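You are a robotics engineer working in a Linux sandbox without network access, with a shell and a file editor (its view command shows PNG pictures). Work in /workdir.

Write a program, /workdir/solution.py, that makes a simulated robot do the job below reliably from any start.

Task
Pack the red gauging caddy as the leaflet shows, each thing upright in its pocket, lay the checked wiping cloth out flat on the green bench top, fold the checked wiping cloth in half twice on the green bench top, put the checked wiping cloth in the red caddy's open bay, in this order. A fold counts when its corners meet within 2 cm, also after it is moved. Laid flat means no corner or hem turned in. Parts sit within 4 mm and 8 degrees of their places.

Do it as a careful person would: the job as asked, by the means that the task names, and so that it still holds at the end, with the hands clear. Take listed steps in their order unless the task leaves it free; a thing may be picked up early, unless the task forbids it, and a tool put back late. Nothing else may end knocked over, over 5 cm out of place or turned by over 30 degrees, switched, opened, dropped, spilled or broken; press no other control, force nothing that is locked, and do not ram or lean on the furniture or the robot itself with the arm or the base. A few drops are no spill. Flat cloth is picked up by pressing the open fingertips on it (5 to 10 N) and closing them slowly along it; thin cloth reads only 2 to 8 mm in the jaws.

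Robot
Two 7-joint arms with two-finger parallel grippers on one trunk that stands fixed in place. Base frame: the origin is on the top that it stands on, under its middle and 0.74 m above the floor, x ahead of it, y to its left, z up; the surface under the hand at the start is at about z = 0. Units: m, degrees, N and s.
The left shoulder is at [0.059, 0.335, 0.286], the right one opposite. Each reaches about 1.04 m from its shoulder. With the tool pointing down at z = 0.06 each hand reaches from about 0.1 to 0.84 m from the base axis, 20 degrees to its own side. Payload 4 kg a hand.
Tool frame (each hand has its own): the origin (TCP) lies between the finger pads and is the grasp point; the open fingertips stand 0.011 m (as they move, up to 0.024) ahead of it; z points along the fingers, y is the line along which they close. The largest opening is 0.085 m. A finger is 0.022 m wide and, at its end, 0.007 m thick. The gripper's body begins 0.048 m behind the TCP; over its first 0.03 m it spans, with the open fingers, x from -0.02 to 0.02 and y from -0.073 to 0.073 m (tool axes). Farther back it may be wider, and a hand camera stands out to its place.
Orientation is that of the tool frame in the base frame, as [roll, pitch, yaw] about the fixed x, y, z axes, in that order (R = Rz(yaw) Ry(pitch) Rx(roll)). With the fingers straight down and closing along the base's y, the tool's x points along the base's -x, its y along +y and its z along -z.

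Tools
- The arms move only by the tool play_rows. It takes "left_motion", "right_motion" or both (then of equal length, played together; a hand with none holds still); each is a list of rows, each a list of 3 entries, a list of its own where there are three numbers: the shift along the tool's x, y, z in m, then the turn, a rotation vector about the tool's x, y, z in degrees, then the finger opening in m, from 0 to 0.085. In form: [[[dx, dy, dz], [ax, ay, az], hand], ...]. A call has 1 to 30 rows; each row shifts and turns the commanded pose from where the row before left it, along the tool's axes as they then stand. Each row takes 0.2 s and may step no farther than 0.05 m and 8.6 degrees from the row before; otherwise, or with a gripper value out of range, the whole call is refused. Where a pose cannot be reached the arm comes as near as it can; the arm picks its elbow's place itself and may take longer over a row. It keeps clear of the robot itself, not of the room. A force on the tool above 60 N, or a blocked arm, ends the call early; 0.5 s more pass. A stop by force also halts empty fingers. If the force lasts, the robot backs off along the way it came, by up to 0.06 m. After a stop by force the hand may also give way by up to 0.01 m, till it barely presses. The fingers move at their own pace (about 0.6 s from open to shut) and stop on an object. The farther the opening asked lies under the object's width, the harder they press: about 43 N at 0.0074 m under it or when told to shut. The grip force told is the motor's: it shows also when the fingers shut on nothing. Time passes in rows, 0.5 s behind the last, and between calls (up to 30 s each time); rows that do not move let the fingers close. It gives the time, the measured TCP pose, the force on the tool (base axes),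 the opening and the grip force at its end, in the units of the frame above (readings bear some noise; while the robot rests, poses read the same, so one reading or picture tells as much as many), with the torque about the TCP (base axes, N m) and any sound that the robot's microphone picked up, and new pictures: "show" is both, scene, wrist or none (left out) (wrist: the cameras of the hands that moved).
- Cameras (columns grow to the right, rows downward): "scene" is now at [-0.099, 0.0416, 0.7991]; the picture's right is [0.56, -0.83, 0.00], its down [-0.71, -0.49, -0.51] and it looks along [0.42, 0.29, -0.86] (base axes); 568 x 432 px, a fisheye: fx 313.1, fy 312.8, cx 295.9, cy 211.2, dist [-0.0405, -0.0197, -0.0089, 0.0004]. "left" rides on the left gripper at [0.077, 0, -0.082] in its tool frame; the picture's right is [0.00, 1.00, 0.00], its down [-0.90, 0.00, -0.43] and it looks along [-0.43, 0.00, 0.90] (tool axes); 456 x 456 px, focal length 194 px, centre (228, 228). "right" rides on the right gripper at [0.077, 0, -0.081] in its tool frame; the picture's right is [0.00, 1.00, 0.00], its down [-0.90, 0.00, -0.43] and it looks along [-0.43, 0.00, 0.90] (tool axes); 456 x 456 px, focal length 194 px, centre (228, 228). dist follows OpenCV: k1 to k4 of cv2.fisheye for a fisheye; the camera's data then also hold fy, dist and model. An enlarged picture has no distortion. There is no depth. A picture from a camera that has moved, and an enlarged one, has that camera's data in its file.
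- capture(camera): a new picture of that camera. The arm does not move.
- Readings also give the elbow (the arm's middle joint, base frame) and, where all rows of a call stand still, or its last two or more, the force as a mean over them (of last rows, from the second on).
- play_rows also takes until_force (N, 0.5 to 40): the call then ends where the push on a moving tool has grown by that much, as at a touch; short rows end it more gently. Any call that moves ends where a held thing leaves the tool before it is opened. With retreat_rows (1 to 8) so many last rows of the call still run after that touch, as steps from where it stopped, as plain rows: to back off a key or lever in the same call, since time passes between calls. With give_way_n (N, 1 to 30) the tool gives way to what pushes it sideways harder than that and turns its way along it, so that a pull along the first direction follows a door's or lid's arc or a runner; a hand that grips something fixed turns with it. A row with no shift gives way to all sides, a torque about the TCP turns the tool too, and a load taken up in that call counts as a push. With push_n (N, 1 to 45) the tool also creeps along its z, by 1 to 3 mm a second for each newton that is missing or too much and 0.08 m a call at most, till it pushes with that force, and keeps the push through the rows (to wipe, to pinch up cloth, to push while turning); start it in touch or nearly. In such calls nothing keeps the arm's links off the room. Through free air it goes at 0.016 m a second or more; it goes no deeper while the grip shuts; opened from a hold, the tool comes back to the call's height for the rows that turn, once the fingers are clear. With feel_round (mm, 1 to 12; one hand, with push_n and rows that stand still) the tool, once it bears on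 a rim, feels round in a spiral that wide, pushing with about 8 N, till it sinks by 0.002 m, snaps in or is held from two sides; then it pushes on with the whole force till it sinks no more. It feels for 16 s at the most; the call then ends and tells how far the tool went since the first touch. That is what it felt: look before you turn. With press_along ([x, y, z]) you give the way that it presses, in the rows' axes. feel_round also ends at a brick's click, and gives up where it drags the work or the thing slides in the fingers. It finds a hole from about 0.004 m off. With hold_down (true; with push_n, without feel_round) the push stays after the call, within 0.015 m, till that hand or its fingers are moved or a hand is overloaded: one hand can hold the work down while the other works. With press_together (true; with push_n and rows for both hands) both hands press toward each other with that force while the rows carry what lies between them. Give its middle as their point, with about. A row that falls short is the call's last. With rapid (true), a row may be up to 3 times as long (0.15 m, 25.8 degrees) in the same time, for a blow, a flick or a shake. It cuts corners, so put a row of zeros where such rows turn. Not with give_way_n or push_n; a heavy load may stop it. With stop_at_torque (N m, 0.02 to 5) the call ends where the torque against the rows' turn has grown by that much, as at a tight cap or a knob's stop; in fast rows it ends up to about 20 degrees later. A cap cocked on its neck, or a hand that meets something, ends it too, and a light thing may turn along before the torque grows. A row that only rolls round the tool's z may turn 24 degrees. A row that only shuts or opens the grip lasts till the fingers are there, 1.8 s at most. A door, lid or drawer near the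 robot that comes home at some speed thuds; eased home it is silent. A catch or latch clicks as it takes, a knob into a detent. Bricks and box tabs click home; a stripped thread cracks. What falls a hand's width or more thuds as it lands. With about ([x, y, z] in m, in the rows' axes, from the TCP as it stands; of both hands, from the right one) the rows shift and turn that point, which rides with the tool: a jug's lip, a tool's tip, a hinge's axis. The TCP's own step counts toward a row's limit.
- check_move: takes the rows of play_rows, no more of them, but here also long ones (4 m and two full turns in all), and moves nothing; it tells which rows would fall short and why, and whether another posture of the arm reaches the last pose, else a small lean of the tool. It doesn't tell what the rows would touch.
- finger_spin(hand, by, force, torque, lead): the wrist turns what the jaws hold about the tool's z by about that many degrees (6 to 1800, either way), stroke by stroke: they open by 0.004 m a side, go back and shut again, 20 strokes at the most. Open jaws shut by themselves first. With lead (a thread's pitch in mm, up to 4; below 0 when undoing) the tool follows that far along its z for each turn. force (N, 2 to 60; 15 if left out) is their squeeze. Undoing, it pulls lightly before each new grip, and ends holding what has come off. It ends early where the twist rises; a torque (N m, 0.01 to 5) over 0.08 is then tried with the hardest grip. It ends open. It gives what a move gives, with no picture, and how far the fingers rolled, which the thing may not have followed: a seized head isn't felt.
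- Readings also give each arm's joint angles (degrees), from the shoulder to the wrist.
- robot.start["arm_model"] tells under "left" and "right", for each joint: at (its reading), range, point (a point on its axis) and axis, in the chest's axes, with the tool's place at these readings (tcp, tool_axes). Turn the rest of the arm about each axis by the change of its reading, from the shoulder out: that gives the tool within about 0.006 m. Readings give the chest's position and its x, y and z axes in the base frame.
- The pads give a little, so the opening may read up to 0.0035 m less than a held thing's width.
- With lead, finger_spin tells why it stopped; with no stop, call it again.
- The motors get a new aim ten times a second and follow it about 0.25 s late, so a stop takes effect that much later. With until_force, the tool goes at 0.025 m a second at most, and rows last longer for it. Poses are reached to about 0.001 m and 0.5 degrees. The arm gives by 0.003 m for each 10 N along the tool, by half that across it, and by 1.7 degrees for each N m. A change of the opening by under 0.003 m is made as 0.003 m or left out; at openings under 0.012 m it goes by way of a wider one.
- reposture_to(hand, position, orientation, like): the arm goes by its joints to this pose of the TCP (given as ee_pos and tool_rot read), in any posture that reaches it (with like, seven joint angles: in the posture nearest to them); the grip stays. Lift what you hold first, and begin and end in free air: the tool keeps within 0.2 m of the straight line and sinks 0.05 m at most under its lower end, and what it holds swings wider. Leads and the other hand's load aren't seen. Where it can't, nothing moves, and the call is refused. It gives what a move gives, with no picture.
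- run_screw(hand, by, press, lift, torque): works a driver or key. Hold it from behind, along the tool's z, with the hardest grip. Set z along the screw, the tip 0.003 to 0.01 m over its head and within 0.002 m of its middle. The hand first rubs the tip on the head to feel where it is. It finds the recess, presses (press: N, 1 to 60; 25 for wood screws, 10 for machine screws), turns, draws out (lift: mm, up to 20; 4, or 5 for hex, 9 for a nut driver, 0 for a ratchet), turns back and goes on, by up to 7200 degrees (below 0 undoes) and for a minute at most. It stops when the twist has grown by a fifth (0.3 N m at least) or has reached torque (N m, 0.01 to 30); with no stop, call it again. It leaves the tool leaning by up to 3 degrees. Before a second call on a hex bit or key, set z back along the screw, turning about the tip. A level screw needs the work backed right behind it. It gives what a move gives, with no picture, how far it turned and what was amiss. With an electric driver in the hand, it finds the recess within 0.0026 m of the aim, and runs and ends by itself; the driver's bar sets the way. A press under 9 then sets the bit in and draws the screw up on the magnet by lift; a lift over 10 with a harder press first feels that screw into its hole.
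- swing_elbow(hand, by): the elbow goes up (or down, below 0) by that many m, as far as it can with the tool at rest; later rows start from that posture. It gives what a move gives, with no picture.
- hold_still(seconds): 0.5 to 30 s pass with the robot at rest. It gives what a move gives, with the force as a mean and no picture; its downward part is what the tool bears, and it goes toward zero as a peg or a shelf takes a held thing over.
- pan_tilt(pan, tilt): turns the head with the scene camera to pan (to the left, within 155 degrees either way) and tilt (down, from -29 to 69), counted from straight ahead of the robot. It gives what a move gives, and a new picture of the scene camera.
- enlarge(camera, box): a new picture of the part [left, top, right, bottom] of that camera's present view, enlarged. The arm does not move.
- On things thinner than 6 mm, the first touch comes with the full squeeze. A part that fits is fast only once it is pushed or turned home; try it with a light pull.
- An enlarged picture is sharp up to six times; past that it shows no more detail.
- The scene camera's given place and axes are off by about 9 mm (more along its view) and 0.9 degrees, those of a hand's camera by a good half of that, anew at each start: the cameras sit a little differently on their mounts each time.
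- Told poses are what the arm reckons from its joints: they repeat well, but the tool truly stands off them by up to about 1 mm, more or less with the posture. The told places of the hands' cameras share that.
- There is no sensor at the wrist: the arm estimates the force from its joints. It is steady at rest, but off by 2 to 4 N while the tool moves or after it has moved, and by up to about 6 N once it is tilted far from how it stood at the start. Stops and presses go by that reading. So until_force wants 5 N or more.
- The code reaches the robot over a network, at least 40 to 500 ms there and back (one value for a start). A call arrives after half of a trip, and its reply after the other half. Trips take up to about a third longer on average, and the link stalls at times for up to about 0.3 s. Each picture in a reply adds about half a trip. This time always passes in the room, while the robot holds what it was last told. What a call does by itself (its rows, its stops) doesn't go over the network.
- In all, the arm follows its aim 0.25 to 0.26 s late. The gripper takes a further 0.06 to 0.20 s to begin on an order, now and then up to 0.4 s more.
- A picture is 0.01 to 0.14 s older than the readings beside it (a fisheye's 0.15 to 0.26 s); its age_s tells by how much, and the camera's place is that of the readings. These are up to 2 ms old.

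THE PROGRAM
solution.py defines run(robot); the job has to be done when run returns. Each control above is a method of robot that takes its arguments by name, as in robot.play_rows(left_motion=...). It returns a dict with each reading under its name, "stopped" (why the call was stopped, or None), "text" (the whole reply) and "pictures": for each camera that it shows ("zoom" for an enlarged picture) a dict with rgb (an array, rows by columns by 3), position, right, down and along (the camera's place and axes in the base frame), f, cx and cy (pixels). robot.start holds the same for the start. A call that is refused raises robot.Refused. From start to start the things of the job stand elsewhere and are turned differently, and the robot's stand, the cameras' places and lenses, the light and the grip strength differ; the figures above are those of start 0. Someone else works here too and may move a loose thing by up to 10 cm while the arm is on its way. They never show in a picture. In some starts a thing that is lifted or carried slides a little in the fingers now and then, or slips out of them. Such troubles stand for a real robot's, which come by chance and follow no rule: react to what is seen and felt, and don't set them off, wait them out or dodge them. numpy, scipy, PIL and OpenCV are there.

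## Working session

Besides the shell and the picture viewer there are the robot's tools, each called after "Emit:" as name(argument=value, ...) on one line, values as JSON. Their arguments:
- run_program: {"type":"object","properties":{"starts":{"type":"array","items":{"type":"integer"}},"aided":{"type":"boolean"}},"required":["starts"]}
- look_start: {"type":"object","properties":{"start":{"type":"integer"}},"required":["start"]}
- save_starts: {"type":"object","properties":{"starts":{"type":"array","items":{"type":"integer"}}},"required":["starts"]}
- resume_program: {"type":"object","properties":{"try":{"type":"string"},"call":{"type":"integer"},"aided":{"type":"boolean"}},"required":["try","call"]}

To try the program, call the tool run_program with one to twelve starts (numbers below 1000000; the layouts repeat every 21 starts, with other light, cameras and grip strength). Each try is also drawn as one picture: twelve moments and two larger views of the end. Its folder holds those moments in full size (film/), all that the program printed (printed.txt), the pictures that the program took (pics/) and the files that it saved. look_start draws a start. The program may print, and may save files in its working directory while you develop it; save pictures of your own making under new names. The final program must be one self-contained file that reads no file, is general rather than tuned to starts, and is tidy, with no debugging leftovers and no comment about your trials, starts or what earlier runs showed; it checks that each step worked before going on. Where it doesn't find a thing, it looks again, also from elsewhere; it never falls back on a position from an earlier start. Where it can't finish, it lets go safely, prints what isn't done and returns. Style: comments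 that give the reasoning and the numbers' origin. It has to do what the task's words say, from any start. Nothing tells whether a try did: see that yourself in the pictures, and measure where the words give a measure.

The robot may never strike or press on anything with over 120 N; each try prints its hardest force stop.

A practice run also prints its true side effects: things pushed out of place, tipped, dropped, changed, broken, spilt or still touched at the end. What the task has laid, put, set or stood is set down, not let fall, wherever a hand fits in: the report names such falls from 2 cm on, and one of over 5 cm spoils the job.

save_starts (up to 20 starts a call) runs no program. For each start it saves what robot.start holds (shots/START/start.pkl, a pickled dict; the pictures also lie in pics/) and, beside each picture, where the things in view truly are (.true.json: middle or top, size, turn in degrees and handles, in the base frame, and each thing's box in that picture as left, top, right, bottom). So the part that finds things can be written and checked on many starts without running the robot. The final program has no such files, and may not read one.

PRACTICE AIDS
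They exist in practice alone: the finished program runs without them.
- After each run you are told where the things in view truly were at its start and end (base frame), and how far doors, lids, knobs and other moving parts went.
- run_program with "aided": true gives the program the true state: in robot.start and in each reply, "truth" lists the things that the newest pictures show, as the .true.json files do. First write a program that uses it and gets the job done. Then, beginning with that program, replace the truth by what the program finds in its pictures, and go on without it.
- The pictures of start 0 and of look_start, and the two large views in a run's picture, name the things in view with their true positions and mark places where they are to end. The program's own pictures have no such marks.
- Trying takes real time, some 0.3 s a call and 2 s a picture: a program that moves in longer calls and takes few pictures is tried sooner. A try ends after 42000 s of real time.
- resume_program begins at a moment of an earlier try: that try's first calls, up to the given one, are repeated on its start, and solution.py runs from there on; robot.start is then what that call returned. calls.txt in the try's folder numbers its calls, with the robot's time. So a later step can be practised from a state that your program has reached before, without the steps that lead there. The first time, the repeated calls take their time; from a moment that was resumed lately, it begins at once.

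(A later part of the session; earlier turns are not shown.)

View /tmp/a.png

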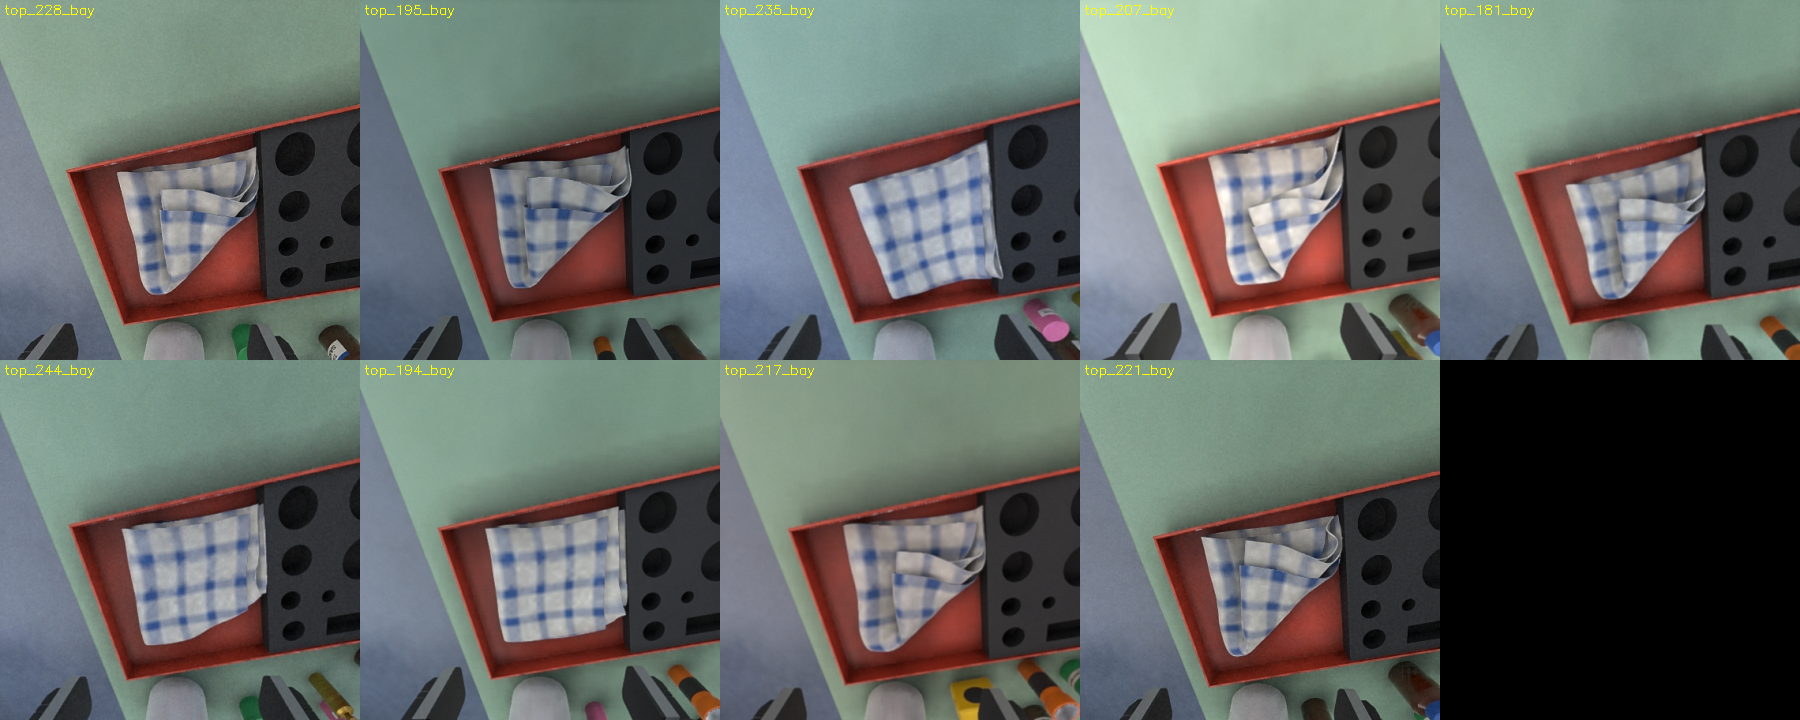

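```bash
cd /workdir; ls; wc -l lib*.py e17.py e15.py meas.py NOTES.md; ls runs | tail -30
```

```text
NOTES.md
col.py
e1.py
e10.py
e11.py
e12.py
e13.py
e14.py
e15.py
e16.py
e17.py
e2.py
e3.py
e4.py
e5.py
e6.py
e7.py
e8.py
e9.py
kin.py
lg.sh
lib0.py
lib1.py
lib2.py
lib3.py
lib4.py
lib5.py
lib6.py
meas.py
mk.py
mm.py
mont.py
pics
plan.py
prof.py
runs
shots
solution.py
spyl.py
start0
  131 lib0.py
  109 lib1.py
   78 lib2.py
   77 lib3.py
   44 lib4.py
   63 lib5.py
  153 lib6.py
   68 e17.py
   59 e15.py
   70 meas.py
   37 NOTES.md
  889 total
023_start27
023_start28
023_start29
023_start30
023_start31
023_start32
024_start33
024_start34
024_start35
024_start36
024_start37
024_start38
024_start39
024_start40
024_start41
024_start42
024_start43
024_start44
025_start45
025_start46
025_start47
025_start48
025_start49
025_start50
025_start51
025_start52
025_start53
025_start54
025_start55
025_start56
```

```bash
cd /workdir; cat lib0.py lib1.py lib2.py lib3.py
```

```text
import numpy as np, time
from scipy.spatial.transform import Rotation as Rot
np.set_printoptions(precision=4,suppress=True,linewidth=200)
LOG=open('log.txt','w')
def log(*a): print(*a,file=LOG,flush=True)
Z=np.array([0,0,1.]); BM=np.array([[1,1,0],[-1,1,0],[0,0,2**.5]])/2**.5
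U,V=BM[0],BM[1]
BASE={'left':np.array([0.06,0.33,0]),'right':np.array([0.06,-0.33,0])}
def unit(v): v=np.array(v,float); return v/np.linalg.norm(v)
def flat(v): return np.array([v[0],v[1],0.0])
def az(d): return np.degrees(np.arctan2(d[1],d[0]))
def dirn(a): return np.array([np.cos(np.radians(a)),np.sin(np.radians(a)),0])
def Rm(rpy): return Rot.from_euler('xyz',rpy,degrees=True).as_matrix()
def tip(w): return .024-.057*(.995-np.sqrt(1-(-.1+w/.114)**2))
def ori(psi,lean=(0,0,0)):
    """lean: horizontal vector, degrees, toward which the body leans"""
    return Rot.from_rotvec(np.cross(Z,lean),degrees=True).as_matrix()@Rot.from_euler('z',psi,degrees=True).as_matrix()@np.diag([-1.,1,-1])
def split(R):
    up=-R[:,2]; ax=np.cross(Z,up); s=np.linalg.norm(ax); ang=np.degrees(np.arctan2(s,up[2]))
    lean=flat(up)/max(s,1e-9)*ang
    R0=Rot.from_rotvec(-np.cross(Z,lean),degrees=True).as_matrix()@R
    return az(-R0[:,0]),lean
def rel(h,p,psi): return (psi-az(p-BASE[h]))%360
class Bot:
    def __init__(s,robot): s.r=robot; s.last=robot.start; s.g={'left':0.085,'right':0.085}; s.t0=time.time()
    def pose(s,h): return np.array(s.last[h+'_ee_pos']),Rm(s.last[h+'_tool_rot'])
    def rows(s,h,way,step=0.045,turn=8.3):
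        p,R=s.pose(h); out=[]
        for q,Q,g in way:
            q=np.array(q,float); Q=R if Q is None else Q; g=s.g[h] if g is None else g; s.g[h]=g
            (a,la),(b,lb)=split(R),split(Q)
            da=rel(h,q,b)-rel(h,p,a)+(az(q-BASE[h])-az(p-BASE[h])+180)%360-180
            n=max(1,int(np.ceil(max(np.linalg.norm(q-p)/step,1.03*np.hypot(da,np.linalg.norm(lb-la))/turn))))
            for i in range(1,n+1):
                N=ori(a+da*i/n,la+(lb-la)*i/n)
                out.append([(R.T@(q-p)/n).tolist(),Rot.from_matrix(R.T@N).as_rotvec(degrees=True).tolist(),float(g)]); R=N
            p=q
        return out
    def go(s,h,way,step=0.045,turn=8.3,**k):
        rows=s.rows(h,way,step,turn)
        for i in range(0,len(rows),30):
            kk=dict(k)
            if i+30<len(rows): kk.pop('show',None)
            s.last=s.r.play_rows(**{h+'_motion':rows[i:i+30]},**kk)
            if s.last['stopped']: (k.get('until_force') or log('STOP',s.last['stopped'])); break
        p,R=s.pose(h)
        if not k.get('until_force') and np.linalg.norm(p-way[-1][0])>0.008: log(h,'SHORT at',p,'err',np.round(p-way[-1][0],4),'q',s.last[h+'_joint angles'])
        return s.last
def cloth(r):
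    for t in r.get('truth',[]):
        if 'cloth' in t['name']: return t
def corners(r): return np.array(cloth(r)['own_corners'])
def head(p,d,near=180,h='left'):
    """heading with the closing line along d; near: wished heading relative to the azimuth"""
    c=[az(d)-90,az(d)+90]
    return min(c,key=lambda a:abs(rel(h,p,a)-near))
def say(b,tag):
    t=cloth(b.last); C=np.array(t['own_corners'])@BM.T
    log('%-7s t=%.0f real=%.0f w=%.1f'%(tag,b.last['t'],time.time()-b.t0,b.last['left_grip_width']*1000),' '.join('%d,%d,%d'%tuple(c) for c in np.round(C*1000)),t['lies_open'],t['top_z'])
def shot(b,box=(128,170,328,370)): b.r.enlarge(camera='left',box=list(box))
def pinch(b,p,R,w=0.03,n=6,st=0.004,z0=0.06,pics=False):
    p=flat(p); ax=R[:,2]
    b.go('left',[(p-ax*(z0+0.02),R,w),(p-ax*(tip(w)+0.007),R,w)])
    b.go('left',[(p-ax*(tip(w)-0.006),R,w)],until_force=5.0)
    z=b.pose('left')[0][2]
    if pics: shot(b)
    ws=list(np.arange(w-st,0.011,-st))+[0]
    r=b.last=b.r.play_rows(left_motion=[[[0,0,0],[0,0,0],w]]*3+[[[0,0,0],[0,0,0],float(x)] for x in ws],push_n=n)
    b.g['left']=0
    if pics: shot(b)
    log('  pinch w %.3f n %d st %.3f touch %.4f end z %.4f F %.1f -> %.1f mm'%(w,n,st,z-tip(w),r['left_ee_pos'][2],r['left_ft_force'][2],r['left_grip_width']*1000),r['stopped'] or '')
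    return r['left_grip_width']>0.001
def over(b,c=(0.56,0.62)):
    p=np.array([c[0],c[1],0.27])
    b.go('left',[(p,ori(-45),0.085)])
    b.r.enlarge(camera='left',box=[78,0,378,300]); say(b,'look'); return corners(b.last)
def carry(b,p,q,h,R0,R1,zend=0.006,n=8,w=0.03):
    way=[]
    for i in range(1,n+1):
        a=np.pi*i/n; s=(1-np.cos(a))/2
        R=R0@Rot.from_rotvec(Rot.from_matrix(R0.T@R1).as_rotvec()*i/n).as_matrix()
        way.append((flat(p+(q-p)*s)+Z*(h*np.sin(a)+zend*s+0.002)-R[:,2]*0.024,R,None))
    b.go('left',way[:n//2],step=0.025); say(b,'mid')
    b.go('left',way[n//2:],step=0.025); say(b,'end')
    e=way[-1][0]
    b.go('left',[(e,R1,w),(e-R1[:,2]*0.06,R1,w)],step=0.02); say(b,'let go')
def flap(b,k):
    C=corners(b.last); m=flat(C[1]+C[3])/2; h=flat(C[3]-C[1])/2; n=np.array([-h[1],h[0],0])
    goal={0:m+n,2:m-n}[k]
    d=unit(flat(goal-C[k])); bis=unit(m-goal); bi=bis-2*(bis@d)*d
    return flat(C[k]),bi,goal,bis,d
def reach_lean(p,extra=0.0):
    """lean toward the base that keeps the wrist within 0.70 m"""
    d=flat(p-BASE['left']); r=np.linalg.norm(d)
    return -d/r*np.degrees(np.arcsin(np.clip((r-0.69+extra)/0.31,0,0.6)))
def stroke(b,p,d,L=0.12,h=0.005):
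    R=ori(head(p,d,200)); h+=0.024
    b.go('left',[(p+Z*0.07,R,0),(p+Z*h,R,0)]); b.go('left',[(p+Z*h+d*L,R,0),(p+Z*0.07+d*(L+0.01),R,0)],step=0.015); say(b,'stroke')
def open_flaps(b):
    for i in range(3):
        c,bi,goal,bis,d=flap(b,0); L=np.linalg.norm(goal-c)
        if L<0.04: break
        stroke(b,c+bi*0.02+d*max(0,L/2-0.065),d)
    for a,c2,th,w in[(12,14,90,32),(14,14,45,36),(12,12,0,30),(8,18,90,30),(12,12,90,30)]:
        C=corners(b.last); c=flat(C[2]); e1=unit(flat(C[1]-C[2])); e2=np.cross(Z,e1)
        _,bi,goal,bis,dd=flap(b,2)
        p=c+e1*a/1000+e2*c2/1000; d=e1*np.cos(np.radians(th))+e2*np.sin(np.radians(th))
        R=ori(head(p,d,200)); pinch(b,p,R,w/1000,6,0.009,z0=0.04); C1=corners(b.last)
        b.go('left',[(p+Z*0.075+dd*0.015,R,0)],step=0.02); C2=corners(b.last); shot(b,(60,60,396,396))
        mv=np.linalg.norm(C2[3]-C1[3])
        log('TRY',(a,c2,th,w),'lifted w %.1f corner z %.0f; c3 moved %.0f'%(b.last['left_grip_width']*1000,C2[2,2]*1000,mv*1000))
        if C2[2,2]>0.02 and mv<0.006:
            q=goal+bis*0.012
            b.go('left',[((p+q)/2+Z*0.085,R,0),(q-dd*0.04+Z*0.06,R,0),(q+Z*0.034,R,0)],step=0.02); say(b,'end')
            b.go('left',[(q+Z*0.034,R,0.04),(q+Z*0.08,R,0.04)],step=0.02); say(b,'let go'); return
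        b.go('left',[(p+Z*0.03,R,0),(p+Z*0.03,R,0.04),(p+Z*0.06,R,0.04)],step=0.02)
def gaps(b,tag):
    C=corners(b.last); log(tag,'gaps',{(i,j):int(np.linalg.norm(C[i]-C[j])*1000) for i in range(4) for j in range(i) if np.linalg.norm(C[i]-C[j])<0.15})
def arc(b,p,q,h,psi,l1=None,n=8,step=0.025,zend=0.008,rapid=False,w=0.03):
    way=[]
    for i in range(1,n+1):
        a=np.pi*i/n; s=(1-np.cos(a))/2; t=flat(p+(q-p)*s)
        R=ori(psi,reach_lean(t)+(0 if l1 is None else l1*s))
        way.append((t+Z*(h*np.sin(a)**0.7+zend*s+0.002)-R[:,2]*0.024,R,None))
    if rapid: b.go('left',way,step=0.15,turn=25,rapid=True)
    else:
        b.go('left',way[:n//2],step=step); say(b,'mid'); shot(b,(0,0,456,456))
        b.go('left',way[n//2:],step=step)
    say(b,'end'); shot(b,(0,0,456,456))
    e,R1,_=way[-1]
    b.go('left',[(e,R1,w),(e-R1[:,2]*0.06,R1,w)],step=0.02); say(b,'let go')
import json
L=0.312
def uv(u,v,z=0.0): return U*u+V*v+Z*z
def rotz(v,a): return Rot.from_euler('z',a,degrees=True).apply(v)
def wrap(a): return (a+180)%360-180
def mm(x): return ','.join('%d'%round(k*1000) for k in x)
def watch(b):
    p=uv(0.33,-0.10,0.26)
    b.go('right',[(p,ori(az(p-BASE['right'])-28),0.085)]); b.cam=b.r.capture(camera='right')['pictures']['right']
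def spy(b,p,r=45):
    c=b.cam; d=p-np.array(c['position']); z=d@c['along']; x=c['cx']+c['f']*(d@c['right'])/z; y=c['cy']+c['f']*(d@c['down'])/z
    x=np.clip(x,r,456-r); y=np.clip(y,r,456-r)
    b.r.enlarge(camera='right',box=[int(x-r),int(y-r),int(x+r),int(y+r)])
def square(C,use=(0,1,2,3)):
    """centre and heading of the best square; corner k lies at heading th+45+90k"""
    P=np.array([flat(C[k]) for k in use]); Q=np.array([dirn(45+90*k)*L/2**.5 for k in use])
    p,q=P-P.mean(0),Q-Q.mean(0); th=np.degrees(np.arctan2(np.cross(q,p)[:,2].sum(),(q*p).sum()))
    return P.mean(0)-rotz(Q.mean(0),th),th
def sq(m,th): return np.array([m+dirn(th+45+90*k)*L/2**.5 for k in range(4)])
def touch(b,p,R,w,z0=0.03):
    p=flat(p)
    b.go('left',[(p+Z*(z0+0.03),R,w),(p+Z*(tip(w)+0.008),R,w)])
    b.go('left',[(p+Z*(tip(w)-0.006),R,w)],until_force=5.0)
    return b.pose('left')[0][2]-tip(w)
def slide(b,p,d,q,turn,w=0.085):
    psi=head(p,d,180-turn/2); touch(b,p,ori(psi),w); z=b.pose('left')[0][2]
    b.go('left',[(flat(q)+Z*z,ori(psi+turn),w)],step=0.008,turn=3)
    b.go('left',[(flat(q)+Z*0.07,ori(psi+turn),w)])
def grab(b,p,n,w,turn=0,force=6):
    psi=head(p,n,180-turn/2); R=ori(psi); z=touch(b,p,R,w)
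    ws=list(np.arange(w-0.009,0.011,-0.009))+[0]
    r=b.last=b.r.play_rows(left_motion=[[[0,0,0],[0,0,0],w]]*2+[[[0,0,0],[0,0,0],float(x)] for x in ws],push_n=force); b.g['left']=0
    log('  grab w %.0f touch %.1f -> %.1f mm'%(w*1000,z*1000,r['left_grip_width']*1000),r['stopped'] or '')
    return psi,r['left_grip_width']
def swing(b,p,q,h,psi,turn,lean=np.zeros(3),zend=0.008,n=10,step=0.02,first=1):
    way=[]
    for i in range(first,n+1):
        a=np.pi*i/n; s=(1-np.cos(a))/2; R=ori(psi+turn*i/n,lean*i/n)
        way.append((flat(p+(q-p)*s)+Z*(h*np.sin(a)**0.8+zend*s+0.002*(1-s))-R[:,2]*0.024,R,None))
    b.go('left',way,step=step)
def release(b,kind,out):
    p,R=b.pose('left')
    way={0:[(p,R,0.04),(p+Z*0.05,R,0.04)],
         1:[(p,R,0.022),(p,R,0.022),(p+out*0.05+Z*0.01,R,0.022),(p+out*0.06+Z*0.05,R,0.022)],
         2:[(p,R,0.03),(p,R,0.03),(p+out*0.06,R,0.03),(p+out*0.06+Z*0.05,R,0.03)],
         3:[(p,R,0.07),(p,R,0.07),(p+Z*0.05,R,0.07)]}[kind]
    b.go('left',way,step=0.015)
def hems(C,k,T):
    """hem directions of flap corner k: mirror images of the flat ones"""
    d=unit(flat(T[k]-C[k])); es=[unit(T[(k+j)%4]-T[k]) for j in(1,-1)]
    es.sort(key=lambda e:abs(e@d)); return [e-2*(e@d)*d for e in es],es,d
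def open_flap(b,k,kind,hf,over_):
    for a,c2,w in[(12,14,32),(12,12,30),(14,16,36),(10,16,32)]:
        C=corners(b.last); T=sq(*square(C,(1,3))); (e,n),(e1,n1),d=hems(C,k,T)
        p=flat(C[k])+e*a/1000+n*c2/1000; turn=wrap(az(e1)-az(e))
        psi,g=grab(b,p,n,w/1000,turn); C1=corners(b.last)
        b.go('left',[(p+Z*0.07+d*0.012,ori(psi),0)],step=0.02); C2=corners(b.last)
        mv=max(np.linalg.norm(C2[j]-C1[j]) for j in(1,3)); ok=C2[k,2]>0.02 and mv<0.008 and g<0.003
        log('TRY',k,(a,c2,w),'z %.0f mv %.0f turn %.0f'%(C2[k,2]*1000,mv*1000,turn),ok)
        if ok:
            q=T[k]+e1*a/1000+n1*(c2+w/2)/1000+d*over_
            swing(b,p,q,hf*np.linalg.norm(q-p)/2,psi,turn,-n1*30*(kind==1),0.012 if kind==1 else 0.007,first=3); say(b,'end'); spy(b,q)
            release(b,kind,-n1); say(b,'let go'); spy(b,q)
            log('FLAP',k,'kind',kind,'err',mm((corners(b.last)[k]-T[k])@BM.T)); return
        b.go('left',[(p+Z*0.03,None,0),(p+Z*0.03,None,0.04),(p+Z*0.06,None,0.04)],step=0.02)
def tidy(b):
    for i in range(4):
        C=corners(b.last); m,th=square(C); T=sq(m,th)
        short=[L/2**.5-np.linalg.norm(flat(C[k])-m) for k in range(4)]; bad=[short[k]+C[k,2] for k in range(4)]
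        log('TIDY m',mm(m@BM.T),'th %.0f'%(th-45),'short',mm(short),'z',mm(C[:,2]))
        k=int(np.argmax(bad))
        if bad[k]<0.010 and cloth(b.last)['lies_open']>0.96: return
        o=unit(T[k]-m); p=flat(C[k])-o*0.012
        if i%2==0:
            R=ori(head(p,o,180)); b.go('left',[(p-o*0.03+Z*0.07,R,0),(p-o*0.03+Z*0.029,R,0),(p+o*0.004+Z*0.029,R,0)],step=0.02); b.go('left',[(p+o*0.004+Z*0.018,R,0)],until_force=5.0)
            b.go('left',[(p+o*0.004+Z*0.07,R,0)]); say(b,'pressed%d'%k)
        else:
            p=flat(C[k])-o*0.02; R=ori(head(p,o,180)); z=touch(b,p,R,0)
            b.go('left',[(p+o*(0.015+max(short[k],0))+Z*(z+0.024),R,0)],step=0.008); b.go('left',[(b.pose('left')[0]+Z*0.05,R,0)]); say(b,'pulled%d'%k)
        spy(b,flat(C[k]))
def offs(b,tag,pairs,d):
    C=corners(b.last); c=np.cross(Z,d)
    log(tag,' '.join('%d-%d:%s'%(i,j,mm([(C[i]-C[j])@d,(C[i]-C[j])@c,C[i,2]])) for i,j in pairs),cloth(b.last)['lies_open'],cloth(b.last)['top_z'])
def fold1(b,kind,a1,h1,a2,h2):
    C=corners(b.last); d=unit(flat(C[0]+C[1]-C[2]-C[3])); e=unit(flat(C[3]+C[0]-C[2]-C[1])); z=0.012 if kind==1 else 0.008
    p=flat(C[2])+e*0.013+d*0.014; psi,g=grab(b,p,d,0.034)
    q=flat(C[1])+e*0.013-d*a1; swing(b,p,q,h1,psi,0,d*30*(kind==1),z); say(b,'end'); release(b,kind,d); say(b,'let go'); offs(b,'F1a',[(2,1)],d); spy(b,uv(.75,.12),80)
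    C=corners(b.last); e0=unit(flat(C[2]-C[3])); n=np.cross(Z,e0)*np.sign(np.cross(Z,e0)@d); turn=wrap(az(-e)-az(e0))
    p=flat(C[3])+e0*0.013+n*0.014; psi,g=grab(b,p,n,0.034,turn)
    q=flat(C[0])-e*0.013-d*a2; swing(b,p,q,h2,psi,turn,d*30*(kind==1),z); say(b,'end'); release(b,kind,d); say(b,'let go'); offs(b,'F1b',[(2,1),(3,0)],d); spy(b,uv(.75,.12),80)
def fold2(b,kind,a,ins,w,h,aim):
    """far edge (0,3) onto the near one (1,2)"""
    C=corners(b.last); d=unit(flat(C[1]+C[2]-C[0]-C[3])); e=np.cross(Z,d)
    c=flat(C[0]+C[3])/2; p=c+e*a+d*ins; psi,g=grab(b,p,d,w)
    q=flat(C[1]+C[2])/2+e*a-d*aim; swing(b,p,q,h,psi,0,d*30*(kind==1),0.016 if kind==1 else 0.011); say(b,'end'); spy(b,uv(.72,.15),70)
    release(b,kind,d); say(b,'let go'); offs(b,'F2',[(2,1),(3,1),(0,1)],d); spy(b,uv(.72,.15),70)
    return d,e
def stow(b,d,e,ins,w):
    C=corners(b.last); n=unit(e-d); p=flat(C.mean(0))+n*ins
    psi,g=grab(b,p,n,w); bay=uv(0.455,0.146)
    b.go('left',[(p+n*0.04+Z*0.12,None,0),(p+n*0.10+Z*0.22,None,0),(p+n*0.10+Z*0.30,None,0)],step=0.02); say(b,'lifted'); spy(b,p+n*0.1+Z*0.15,90)
    o=unit(U+V); psi=head(bay,o,180); R=ori(psi)
    b.go('left',[(bay-o*0.085+Z*0.30,R,0),(bay-o*0.085+Z*0.23,R,0)],step=0.02); say(b,'over'); b.r.capture(camera='right')
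    def at(s,z):
        t=bay+o*s; r=flat(t-BASE['left']); R=ori(psi,unit(r)*np.degrees(np.arcsin(np.clip((0.26-np.linalg.norm(r))/0.31,0,1)))*min(1,(0.23-z)/0.1))
        return (t+Z*z-R[:,2]*0.024,R,0)
    b.go('left',[at(-0.07,0.17),at(-0.02,0.12),at(0.03,0.07),at(0.07,0.035),at(0.082,0.018)],step=0.015); say(b,'down')
    release(b,0,o); say(b,'let go'); offs(b,'BAY',[(2,1),(3,1),(0,1)],o)
    b.go('left',[(uv(0.55,0.146,0.22),ori(225),0.085)]); b.r.capture(camera='left')
DAT=open('data.jsonl','w')
def watch(b):
    p=uv(0.30,-0.08,0.22); d=unit(flat(uv(0.77,0.1)-p)); R=ori(az(d)+180,-d*58)
    b.go('right',[(b.pose('right')[0]*[1,1,0]+Z*0.36,None,0),(np.array([0.28,0.0,0.36]),None,0)])
    b.last=b.r.reposture_to(hand='right',position=p.tolist(),orientation=Rot.from_matrix(R).as_euler('xyz',degrees=True).tolist())
    b.cam=b.r.capture(camera='right')['pictures']['right']
def top(b,tag,c=None,z=0.27):
    c=flat(np.array(cloth(b.last)['centre'])) if c is None else c
    psi=az(c-BASE['left'])+180; p=c+dirn(psi)*0.035+Z*z
    b.go('left',[(b.pose('left')[0]*[1,1,0]+Z*0.12,None,None),(p,ori(psi),0.085)])
    r=b.r.enlarge(camera='left',box=[78,0,378,300]); pic=r['pictures']['zoom']
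    import cv2; name='top_%03d_%s.png'%(b.last['t'],tag); cv2.imwrite(name,pic['rgb'][:,:,::-1])
    print(json.dumps(dict(file=name,cloth=cloth(b.last),cam={k:np.array(x).tolist() for k,x in pic.items() if k!='rgb'})),file=DAT,flush=True)
def iron(b,p,d,w1=0.07,n=5):
    """p: where the trailing pad pins"""
    w0=0.012; R=ori(head(p,d,rel('left',p,split(b.pose('left')[1])[0]))); z=touch(b,p+d*w0/2,R,w0)
    way=[(flat(p)+d*w/2+Z*(z+tip(w)),R,float(w)) for w in np.linspace(w0,w1,9)[1:]]
    b.go('left',way+way[-1:],push_n=n); b.go('left',[(way[-1][0]+Z*0.04,R,w1)]); say(b,'ironed')
def open_flap(b,k,hf,over_,od):
    for a,c2,w in[(12,14,32),(12,12,30),(14,16,36),(10,16,32)]:
        C=corners(b.last); T=sq(*square(C,(1,3))); (e,n),(e1,n1),d=hems(C,k,T)
        p=flat(C[k])+e*a/1000+n*c2/1000; turn=wrap(az(e1)-az(e))
        psi,g=grab(b,p,n,w/1000,turn); C1=corners(b.last)
        b.go('left',[(p+Z*0.07+d*0.012,ori(psi),0)],step=0.02); C2=corners(b.last); spy(b,p+Z*0.02,25)
        mv=np.linalg.norm(C2[3]-C1[3]); ok=C2[k,2]>0.02 and mv<0.008 and g<0.006
        log('TRY',k,(a,c2,w),'z %.0f mv %.0f turn %.0f'%(C2[k,2]*1000,mv*1000,turn),ok)
        if ok:
            o=unit(unit(-n1)*(1-od)-e1*od); q=T[k]+e1*a/1000+n1*(c2+w/2)/1000+o*over_
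            swing(b,p,q,hf*np.linalg.norm(T[k]-p)/2,psi,turn,zend=0.008,first=3); say(b,'end'); spy(b,uv(.77,.1),60)
            release(b,0,-n1); say(b,'let go'); iron(b,q+n1*0.04,-n1)
            C=corners(b.last); log('FLAP',k,'err',mm((C[k]-T[k])@BM.T),'open',cloth(b.last)['lies_open']); top(b,'flap%d'%k); return
        b.go('left',[(p+Z*0.03,None,0),(p+Z*0.03,None,0.04),(p+Z*0.06,None,0.04)],step=0.02)
def fold1(b,a1,s1,h1,a2,h2,both):
    C=corners(b.last); m,th=square(C); T=sq(m,th); d=unit(T[1]-T[2]); e=unit(T[3]-T[2])
    p=flat(C[2])+e*0.013+d*0.014; psi,g=grab(b,p,d,0.034)
    q=T[1]+e*(0.013-s1)-d*a1; swing(b,p,q,h1,psi,0); say(b,'end'); release(b,0,d); say(b,'let go'); offs(b,'F1a',[(2,1)],d); top(b,'f1a')
    C=corners(b.last); e0=unit(flat(C[2]-C[3])); n=np.cross(Z,e0)*np.sign(np.cross(Z,e0)@d); turn=wrap(az(-e)-az(e0))
    p=flat(C[3])+e0*0.013+n*0.014; psi,g=grab(b,p,n,0.034,turn)
    c0=flat(C[0])+d*0.004*(C[0,2]>0.006)
    q=c0-e*0.010-d*a2; swing(b,p,q,h2,psi,turn); say(b,'end'); release(b,0,d); offs(b,'F1b',[(2,1),(3,0)],d)
    iron(b,q-d*0.04,d); offs(b,'F1i',[(2,1),(3,0)],d); C=corners(b.last)
    if C[2,2]>0.014: iron(b,flat(C[2])+e*0.013-d*0.04,d); offs(b,'F1j',[(2,1),(3,0)],d)
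    top(b,'f1'); spy(b,uv(.77,.15),50)
    if both:
        for s in(0.03,0.155,0.28):
            C=corners(b.last); t=flat(C[1])+e*s-d*0.148; touch(b,t,ori(head(t,e,180)),0.04,0.04); b.go('left',[(t+Z*0.07,None,None)])
        offs(b,'F1c',[(2,1),(3,0)],d); top(b,'f1c'); spy(b,uv(.77,.15),50)
def fold2(b,a,ins,w,h,aim):
    """near edge (1,2) onto the far one (0,3)"""
    C=corners(b.last); d=-unit(flat(C[1]+C[2]-C[0]-C[3])); e=-np.cross(Z,d)
    c=flat(C[1]+C[2])/2; p=c+e*a+d*ins; psi,g=grab(b,p,d,w)
    q=flat(C[0]+C[3])/2+e*a-d*aim; swing(b,p,q,h,psi,0,zend=0.012); say(b,'end'); spy(b,uv(.85,.15),40)
    release(b,0,d); offs(b,'F2',[(3,0),(2,0),(1,0)],d); spy(b,uv(.85,.15),40)
    iron(b,q-d*0.045,d,0.08); offs(b,'F2i',[(3,0),(2,0),(1,0)],d); top(b,'f2'); spy(b,uv(.85,.15),40)
    return d,e
def near_lean(t,z):
    r=flat(t-BASE['left']); n=np.linalg.norm(r)
    for a in range(0,40):
        if np.hypot(n+0.31*np.sin(np.radians(a)),z+0.31*np.cos(np.radians(a))-0.286)>0.258 and n+0.31*np.sin(np.radians(a))>0.17: break
    return r/n*a
def stow(b,d,e,kind,ins,w):
    C=corners(b.last); p=flat(C.mean(0))+e*0.08-d*(0.162-ins)
    psi=az(-V)+wrap(az(d)-45); R=ori(psi); z=touch(b,p,R,w,0.045); spy(b,p,40)
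    ws=list(np.arange(w-0.009,0.011,-0.009))+[0]
    r=b.last=b.r.play_rows(left_motion=[[[0,0,0],[0,0,0],w]]*2+[[[0,0,0],[0,0,0],float(x)] for x in ws],push_n=6); b.g['left']=0
    log('  spine grab touch %.1f -> %.1f'%(z*1000,r['left_grip_width']*1000)); offs(b,'SP',[(3,0),(2,0),(1,0)],d)
    def at(u,z,v=0.146):
        t=uv(u,v); R=ori(-45,near_lean(t,z+0.024)); return (t+Z*z-R[:,2]*0.024,R,0)
    u0=p@U; h=[0.07,0.11,0.20,0.20][kind]
    if kind<2: way=[at(u0-0.05,h*0.8),at(0.62,h),at(0.56,h)]
    else: way=[at(u0+0.02,0.07),at(u0+0.07,0.14),at(u0+0.09,h),at(0.62,h)]
    b.go('left',way,step=0.015); offs(b,'lift',[(3,0),(2,0),(1,0)],U); spy(b,uv(0.62,0.146,0.08),70)
    way=[[at(0.48,h),at(0.43,0.05),at(0.392,0.016)],[at(0.47,h),at(0.42,0.06),at(0.392,0.016)],
         [at(0.52,h),at(0.52,0.155),at(0.50,0.115),at(0.45,0.065),at(0.392,0.016)],
         [at(0.39,h),at(0.39,0.155),at(0.41,0.115),at(0.46,0.065),at(0.518,0.016)]][kind]
    b.go('left',way[:-2],step=0.015); b.r.capture(camera='right'); b.go('left',way[-2:],step=0.012); offs(b,'down',[(3,0),(2,0),(1,0)],U)
    t,R,_=way[-1]; b.go('left',[(t,R,0.03),(t,R,0.03),(t-R[:,2]*0.08,R,0.03)],step=0.015); say(b,'in bay'); offs(b,'BAY',[(3,0),(2,0),(1,0)],U)
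    top(b,'bay',uv(0.50,0.146),0.22)
def go2(b,wl,wr,step=0.02,**k):
    P={h:b.pose(h) for h in('left','right')}; out={'left':[],'right':[]}
    for a,c in zip(wl,wr):
        W={'left':a,'right':c}
        n=max(1,*[int(np.ceil(max(np.linalg.norm(W[h][0]-P[h][0])/step,Rot.from_matrix(P[h][1].T@W[h][1]).magnitude()/np.radians(8)))) for h in W])
        for h in W:
            (p,R),(q,Q,g)=P[h],W[h]; rv=Rot.from_matrix(R.T@Q).as_rotvec()/n; b.g[h]=g
            for i in range(n): out[h].append([(R.T@(q-p)/n).tolist(),np.degrees(rv).tolist(),float(g)]); R=R@Rot.from_rotvec(rv).as_matrix()
            P[h]=(q,Q)
    for i in range(0,len(out['left']),30):
        b.last=b.r.play_rows(left_motion=out['left'][i:i+30],right_motion=out['right'][i:i+30],**k)
        if b.last['stopped']: log('STOP2',b.last['stopped']); break
    for h in P:
        e=b.pose(h)[0]-P[h][0]
        if np.linalg.norm(e)>0.006: log(h,'SHORT2',mm(e@BM.T),b.last[h+'_joint angles'])
def at_tip(t,R,w=0.0):
    """TCP that puts the lowest edge of the fingertips at height t[2]"""
    return t-R[:,2]*tip(w)+Z*0.011*abs(R[2,0])
def nip(b,h,p,R,w,force=6,z0=0.04):
    p=flat(p); b.go(h,[(at_tip(p+Z*z0,R,w),R,w),(at_tip(p+Z*0.009,R,w),R,w)]); f0=b.last[h+'_ft_force'][2]
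    b.go(h,[(at_tip(p-Z*0.006,R,w),R,w)],until_force=5.0); q=b.pose(h)[0]; z=q[2]-at_tip(p,R,w)[2]; f1=b.last[h+'_ft_force'][2]
    ws=list(np.arange(w-0.009,0.011,-0.009))+[0]
    r=b.last=b.r.play_rows(**{h+'_motion':[[[0,0,0],[0,0,0],w]]*2+[[[0,0,0],[0,0,0],float(x)] for x in ws]},push_n=force,press_along=(R.T@-Z).tolist()); b.g[h]=0
    log('  nip',h,'w %.0f touch %.1f F %.1f %.1f %.1f moved %s -> %.1f'%(w*1000,z*1000,f0,f1,r[h+'_ft_force'][2],mm((b.pose(h)[0]-q)@BM.T),r[h+'_grip_width']*1000),r['stopped'] or '')
    return r[h+'_grip_width']
def flapA(b,hf,over_,slack):
    k=2
    for a,c2,w in[(12,14,32),(12,12,30),(14,16,36),(10,16,32)]:
        C=corners(b.last); T=sq(*square(C,(1,3))); (e,n),(e1,n1),d=hems(C,k,T)
        p=flat(C[k])+e*a/1000+n*c2/1000; turn=wrap(az(e1)-az(e))
        psi,g=grab(b,p,n,w/1000,turn); C1=corners(b.last)
        b.go('left',[(p+Z*0.06+d*0.012+e*0.005,ori(psi),0)],step=0.02); C2=corners(b.last)
        mv=np.linalg.norm(C2[3]-C1[3]); ok=C2[k,2]>0.015 and mv<0.008 and g<0.0045
        log('TRY',k,(a,c2,w),'g %.1f z %.0f mv %.0f'%(g*1000,C2[k,2]*1000,mv*1000),ok)
        if ok:
            q=T[k]+e1*(a/1000+slack)+n1*(c2+w/2)/1000-n1*over_
            swing(b,p,q,hf*np.linalg.norm(T[k]-p)/2,psi,turn,zend=0.008,first=2); release(b,0,-n1); iron(b,q+n1*0.04,-n1)
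            C=corners(b.last); log('FLAP',k,'err',mm((C[k]-T[k])@BM.T),'open',cloth(b.last)['lies_open']); top(b,'flap2'); break
        b.go('left',[(p+Z*0.03,None,0),(p+Z*0.03,None,0.04),(p+Z*0.06,None,0.04)],step=0.02)
    for s in(0.05,0.15,0.25):
        if cloth(b.last)['lies_open']>0.85: return
        C=corners(b.last); e=unit(flat(C[2]-C[1])); o=np.cross(e,Z); iron(b,flat(C[1])+e*s-o*0.028,o,0.08); log('PLOUGH',s,cloth(b.last)['lies_open']); top(b,'plough')
def place(b,M,TH):
    for i in range(4):
        C=corners(b.last); m,th=square(C); log('FLAT m',mm(m@BM.T),'th %.0f'%(th-45),'short',mm([L/2**.5-np.linalg.norm(flat(C[k])-m) for k in range(4)]),'z',mm(C[:,2]),cloth(b.last)['lies_open'],cloth(b.last)['top_z'])
        if i==3 or np.linalg.norm(M-m)<0.012 and abs(th-TH)<5: return
        d=unit(M-m); o=d*min(0.06,np.linalg.norm(M-m))
        slide(b,m+o,np.cross(Z,d),M+rotz(o,TH-th),np.clip(TH-th,-25,25))
def mountain1(b,w,lean,kind):
    C=corners(b.last); m,th=square(C); e=dirn(th); d=np.cross(Z,e)
    pl,pr=m+e*(L/2-0.014),m-e*(L/2-0.016); RL,RR=ori(th+180),ori(th+180,-e*lean)
    nip(b,'left',pl,RL,w)
    b.go('right',[(at_tip(pr-d*0.05+Z*0.18,RR),RR,w),(at_tip(pr+Z*0.12,RR),RR,w)]); nip(b,'right',pr,RR,w); say(b,'nipped')
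    log('elbows',b.last['left_elbow'],b.last['right_elbow'])
    def both(path,g=0.0,**k): go2(b,[(at_tip(pl-e*0.001+d*s+Z*z,RL),RL,g) for s,z in path],[(at_tip(pr+e*0.001+d*s+Z*z,RR),RR,g) for s,z in path],**k)
    both([(-0.01,0.04),(-0.06,0.11),(-0.11,0.155),(-0.135,0.155)]); say(b,'hang'); b.r.capture(camera='scene'); b.r.capture(camera='left')
    both([[(-0.13,0.14),(-0.09,0.12),(-0.04,0.08),(0.01,0.035),(0.03,0.008)],[(-0.125,0.135),(-0.06,0.105),(0.0,0.05),(0.04,0.008)]][kind],step=0.012); offs(b,'M1 down',[(2,1),(3,0)],-d)
    s=[0.03,0.04][kind]; both([(s,0.008),(s,0.008),(s,0.06)],0.03); offs(b,'M1',[(2,1),(3,0)],-d)
    b.go('right',[(at_tip(pr-d*0.02+Z*0.18,RR),RR,0)]); b.go('right',[(uv(0.30,-0.08,0.22),b.Rspy,0)]); b.cam=b.r.capture(camera='right')['pictures']['right']
    top(b,'m1'); spy(b,m,60)
def mountain2(b,w,a,kind):
    C=corners(b.last); e=unit(flat(C[0]+C[3]-C[1]-C[2])); d=np.cross(Z,e)
    p=flat(C.mean(0))+d*a; R=ori(az(e)-90); nip(b,'left',p,R,w); spy(b,p,50)
    R1=ori(-45); v=0.146-0.08+a
    b.go('left',[(p+Z*0.10,R,0),(p+Z*0.18,R,0),(uv(0.81,v,0.18),R1,0)],step=0.015); offs(b,'M2 hang',[(3,0),(2,0),(1,0)],U); spy(b,uv(0.81,v,0.1),55)
    path=[[(0.805,0.14),(0.765,0.12),(0.715,0.08),(0.665,0.035),(0.64,0.01)],[(0.80,0.135),(0.735,0.105),(0.675,0.05),(0.63,0.01)]][kind]
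    way=[(uv(u,v,z+0.024),R1,0) for u,z in path]; b.go('left',way,step=0.012); offs(b,'M2 down',[(3,0),(2,0),(1,0)],U)
    release(b,0,U); offs(b,'M2',[(3,0),(2,0),(1,0)],U); spy(b,uv(0.7,0.146),45); top(b,'m2')
    return uv(path[-1][0],0.146)
def stow2(b,p,w):
    R=ori(-45); nip(b,'left',p,R,w,z0=0.05)
    def at(u,z,v=0.146):
        t=uv(u,v); R=ori(-45,near_lean(t,z+0.024)); return (t+Z*z-R[:,2]*0.024,R,0)
    b.go('left',[at(p@U-0.01,0.055),at(0.58,0.075),at(0.54,0.075)],step=0.012); spy(b,uv(0.6,0.146,0.05),70)
    way=[at(0.48,0.07),at(0.43,0.05),at(0.392,0.016)]; b.go('left',way,step=0.012)
    t,R,_=way[-1]; b.go('left',[(t,R,0.03),(t,R,0.03),(t-R[:,2]*0.08,R,0.03)],step=0.015); say(b,'in bay'); offs(b,'BAY',[(3,0),(2,0),(1,0)],U)
    top(b,'bay',uv(0.50,0.146),0.22)
```

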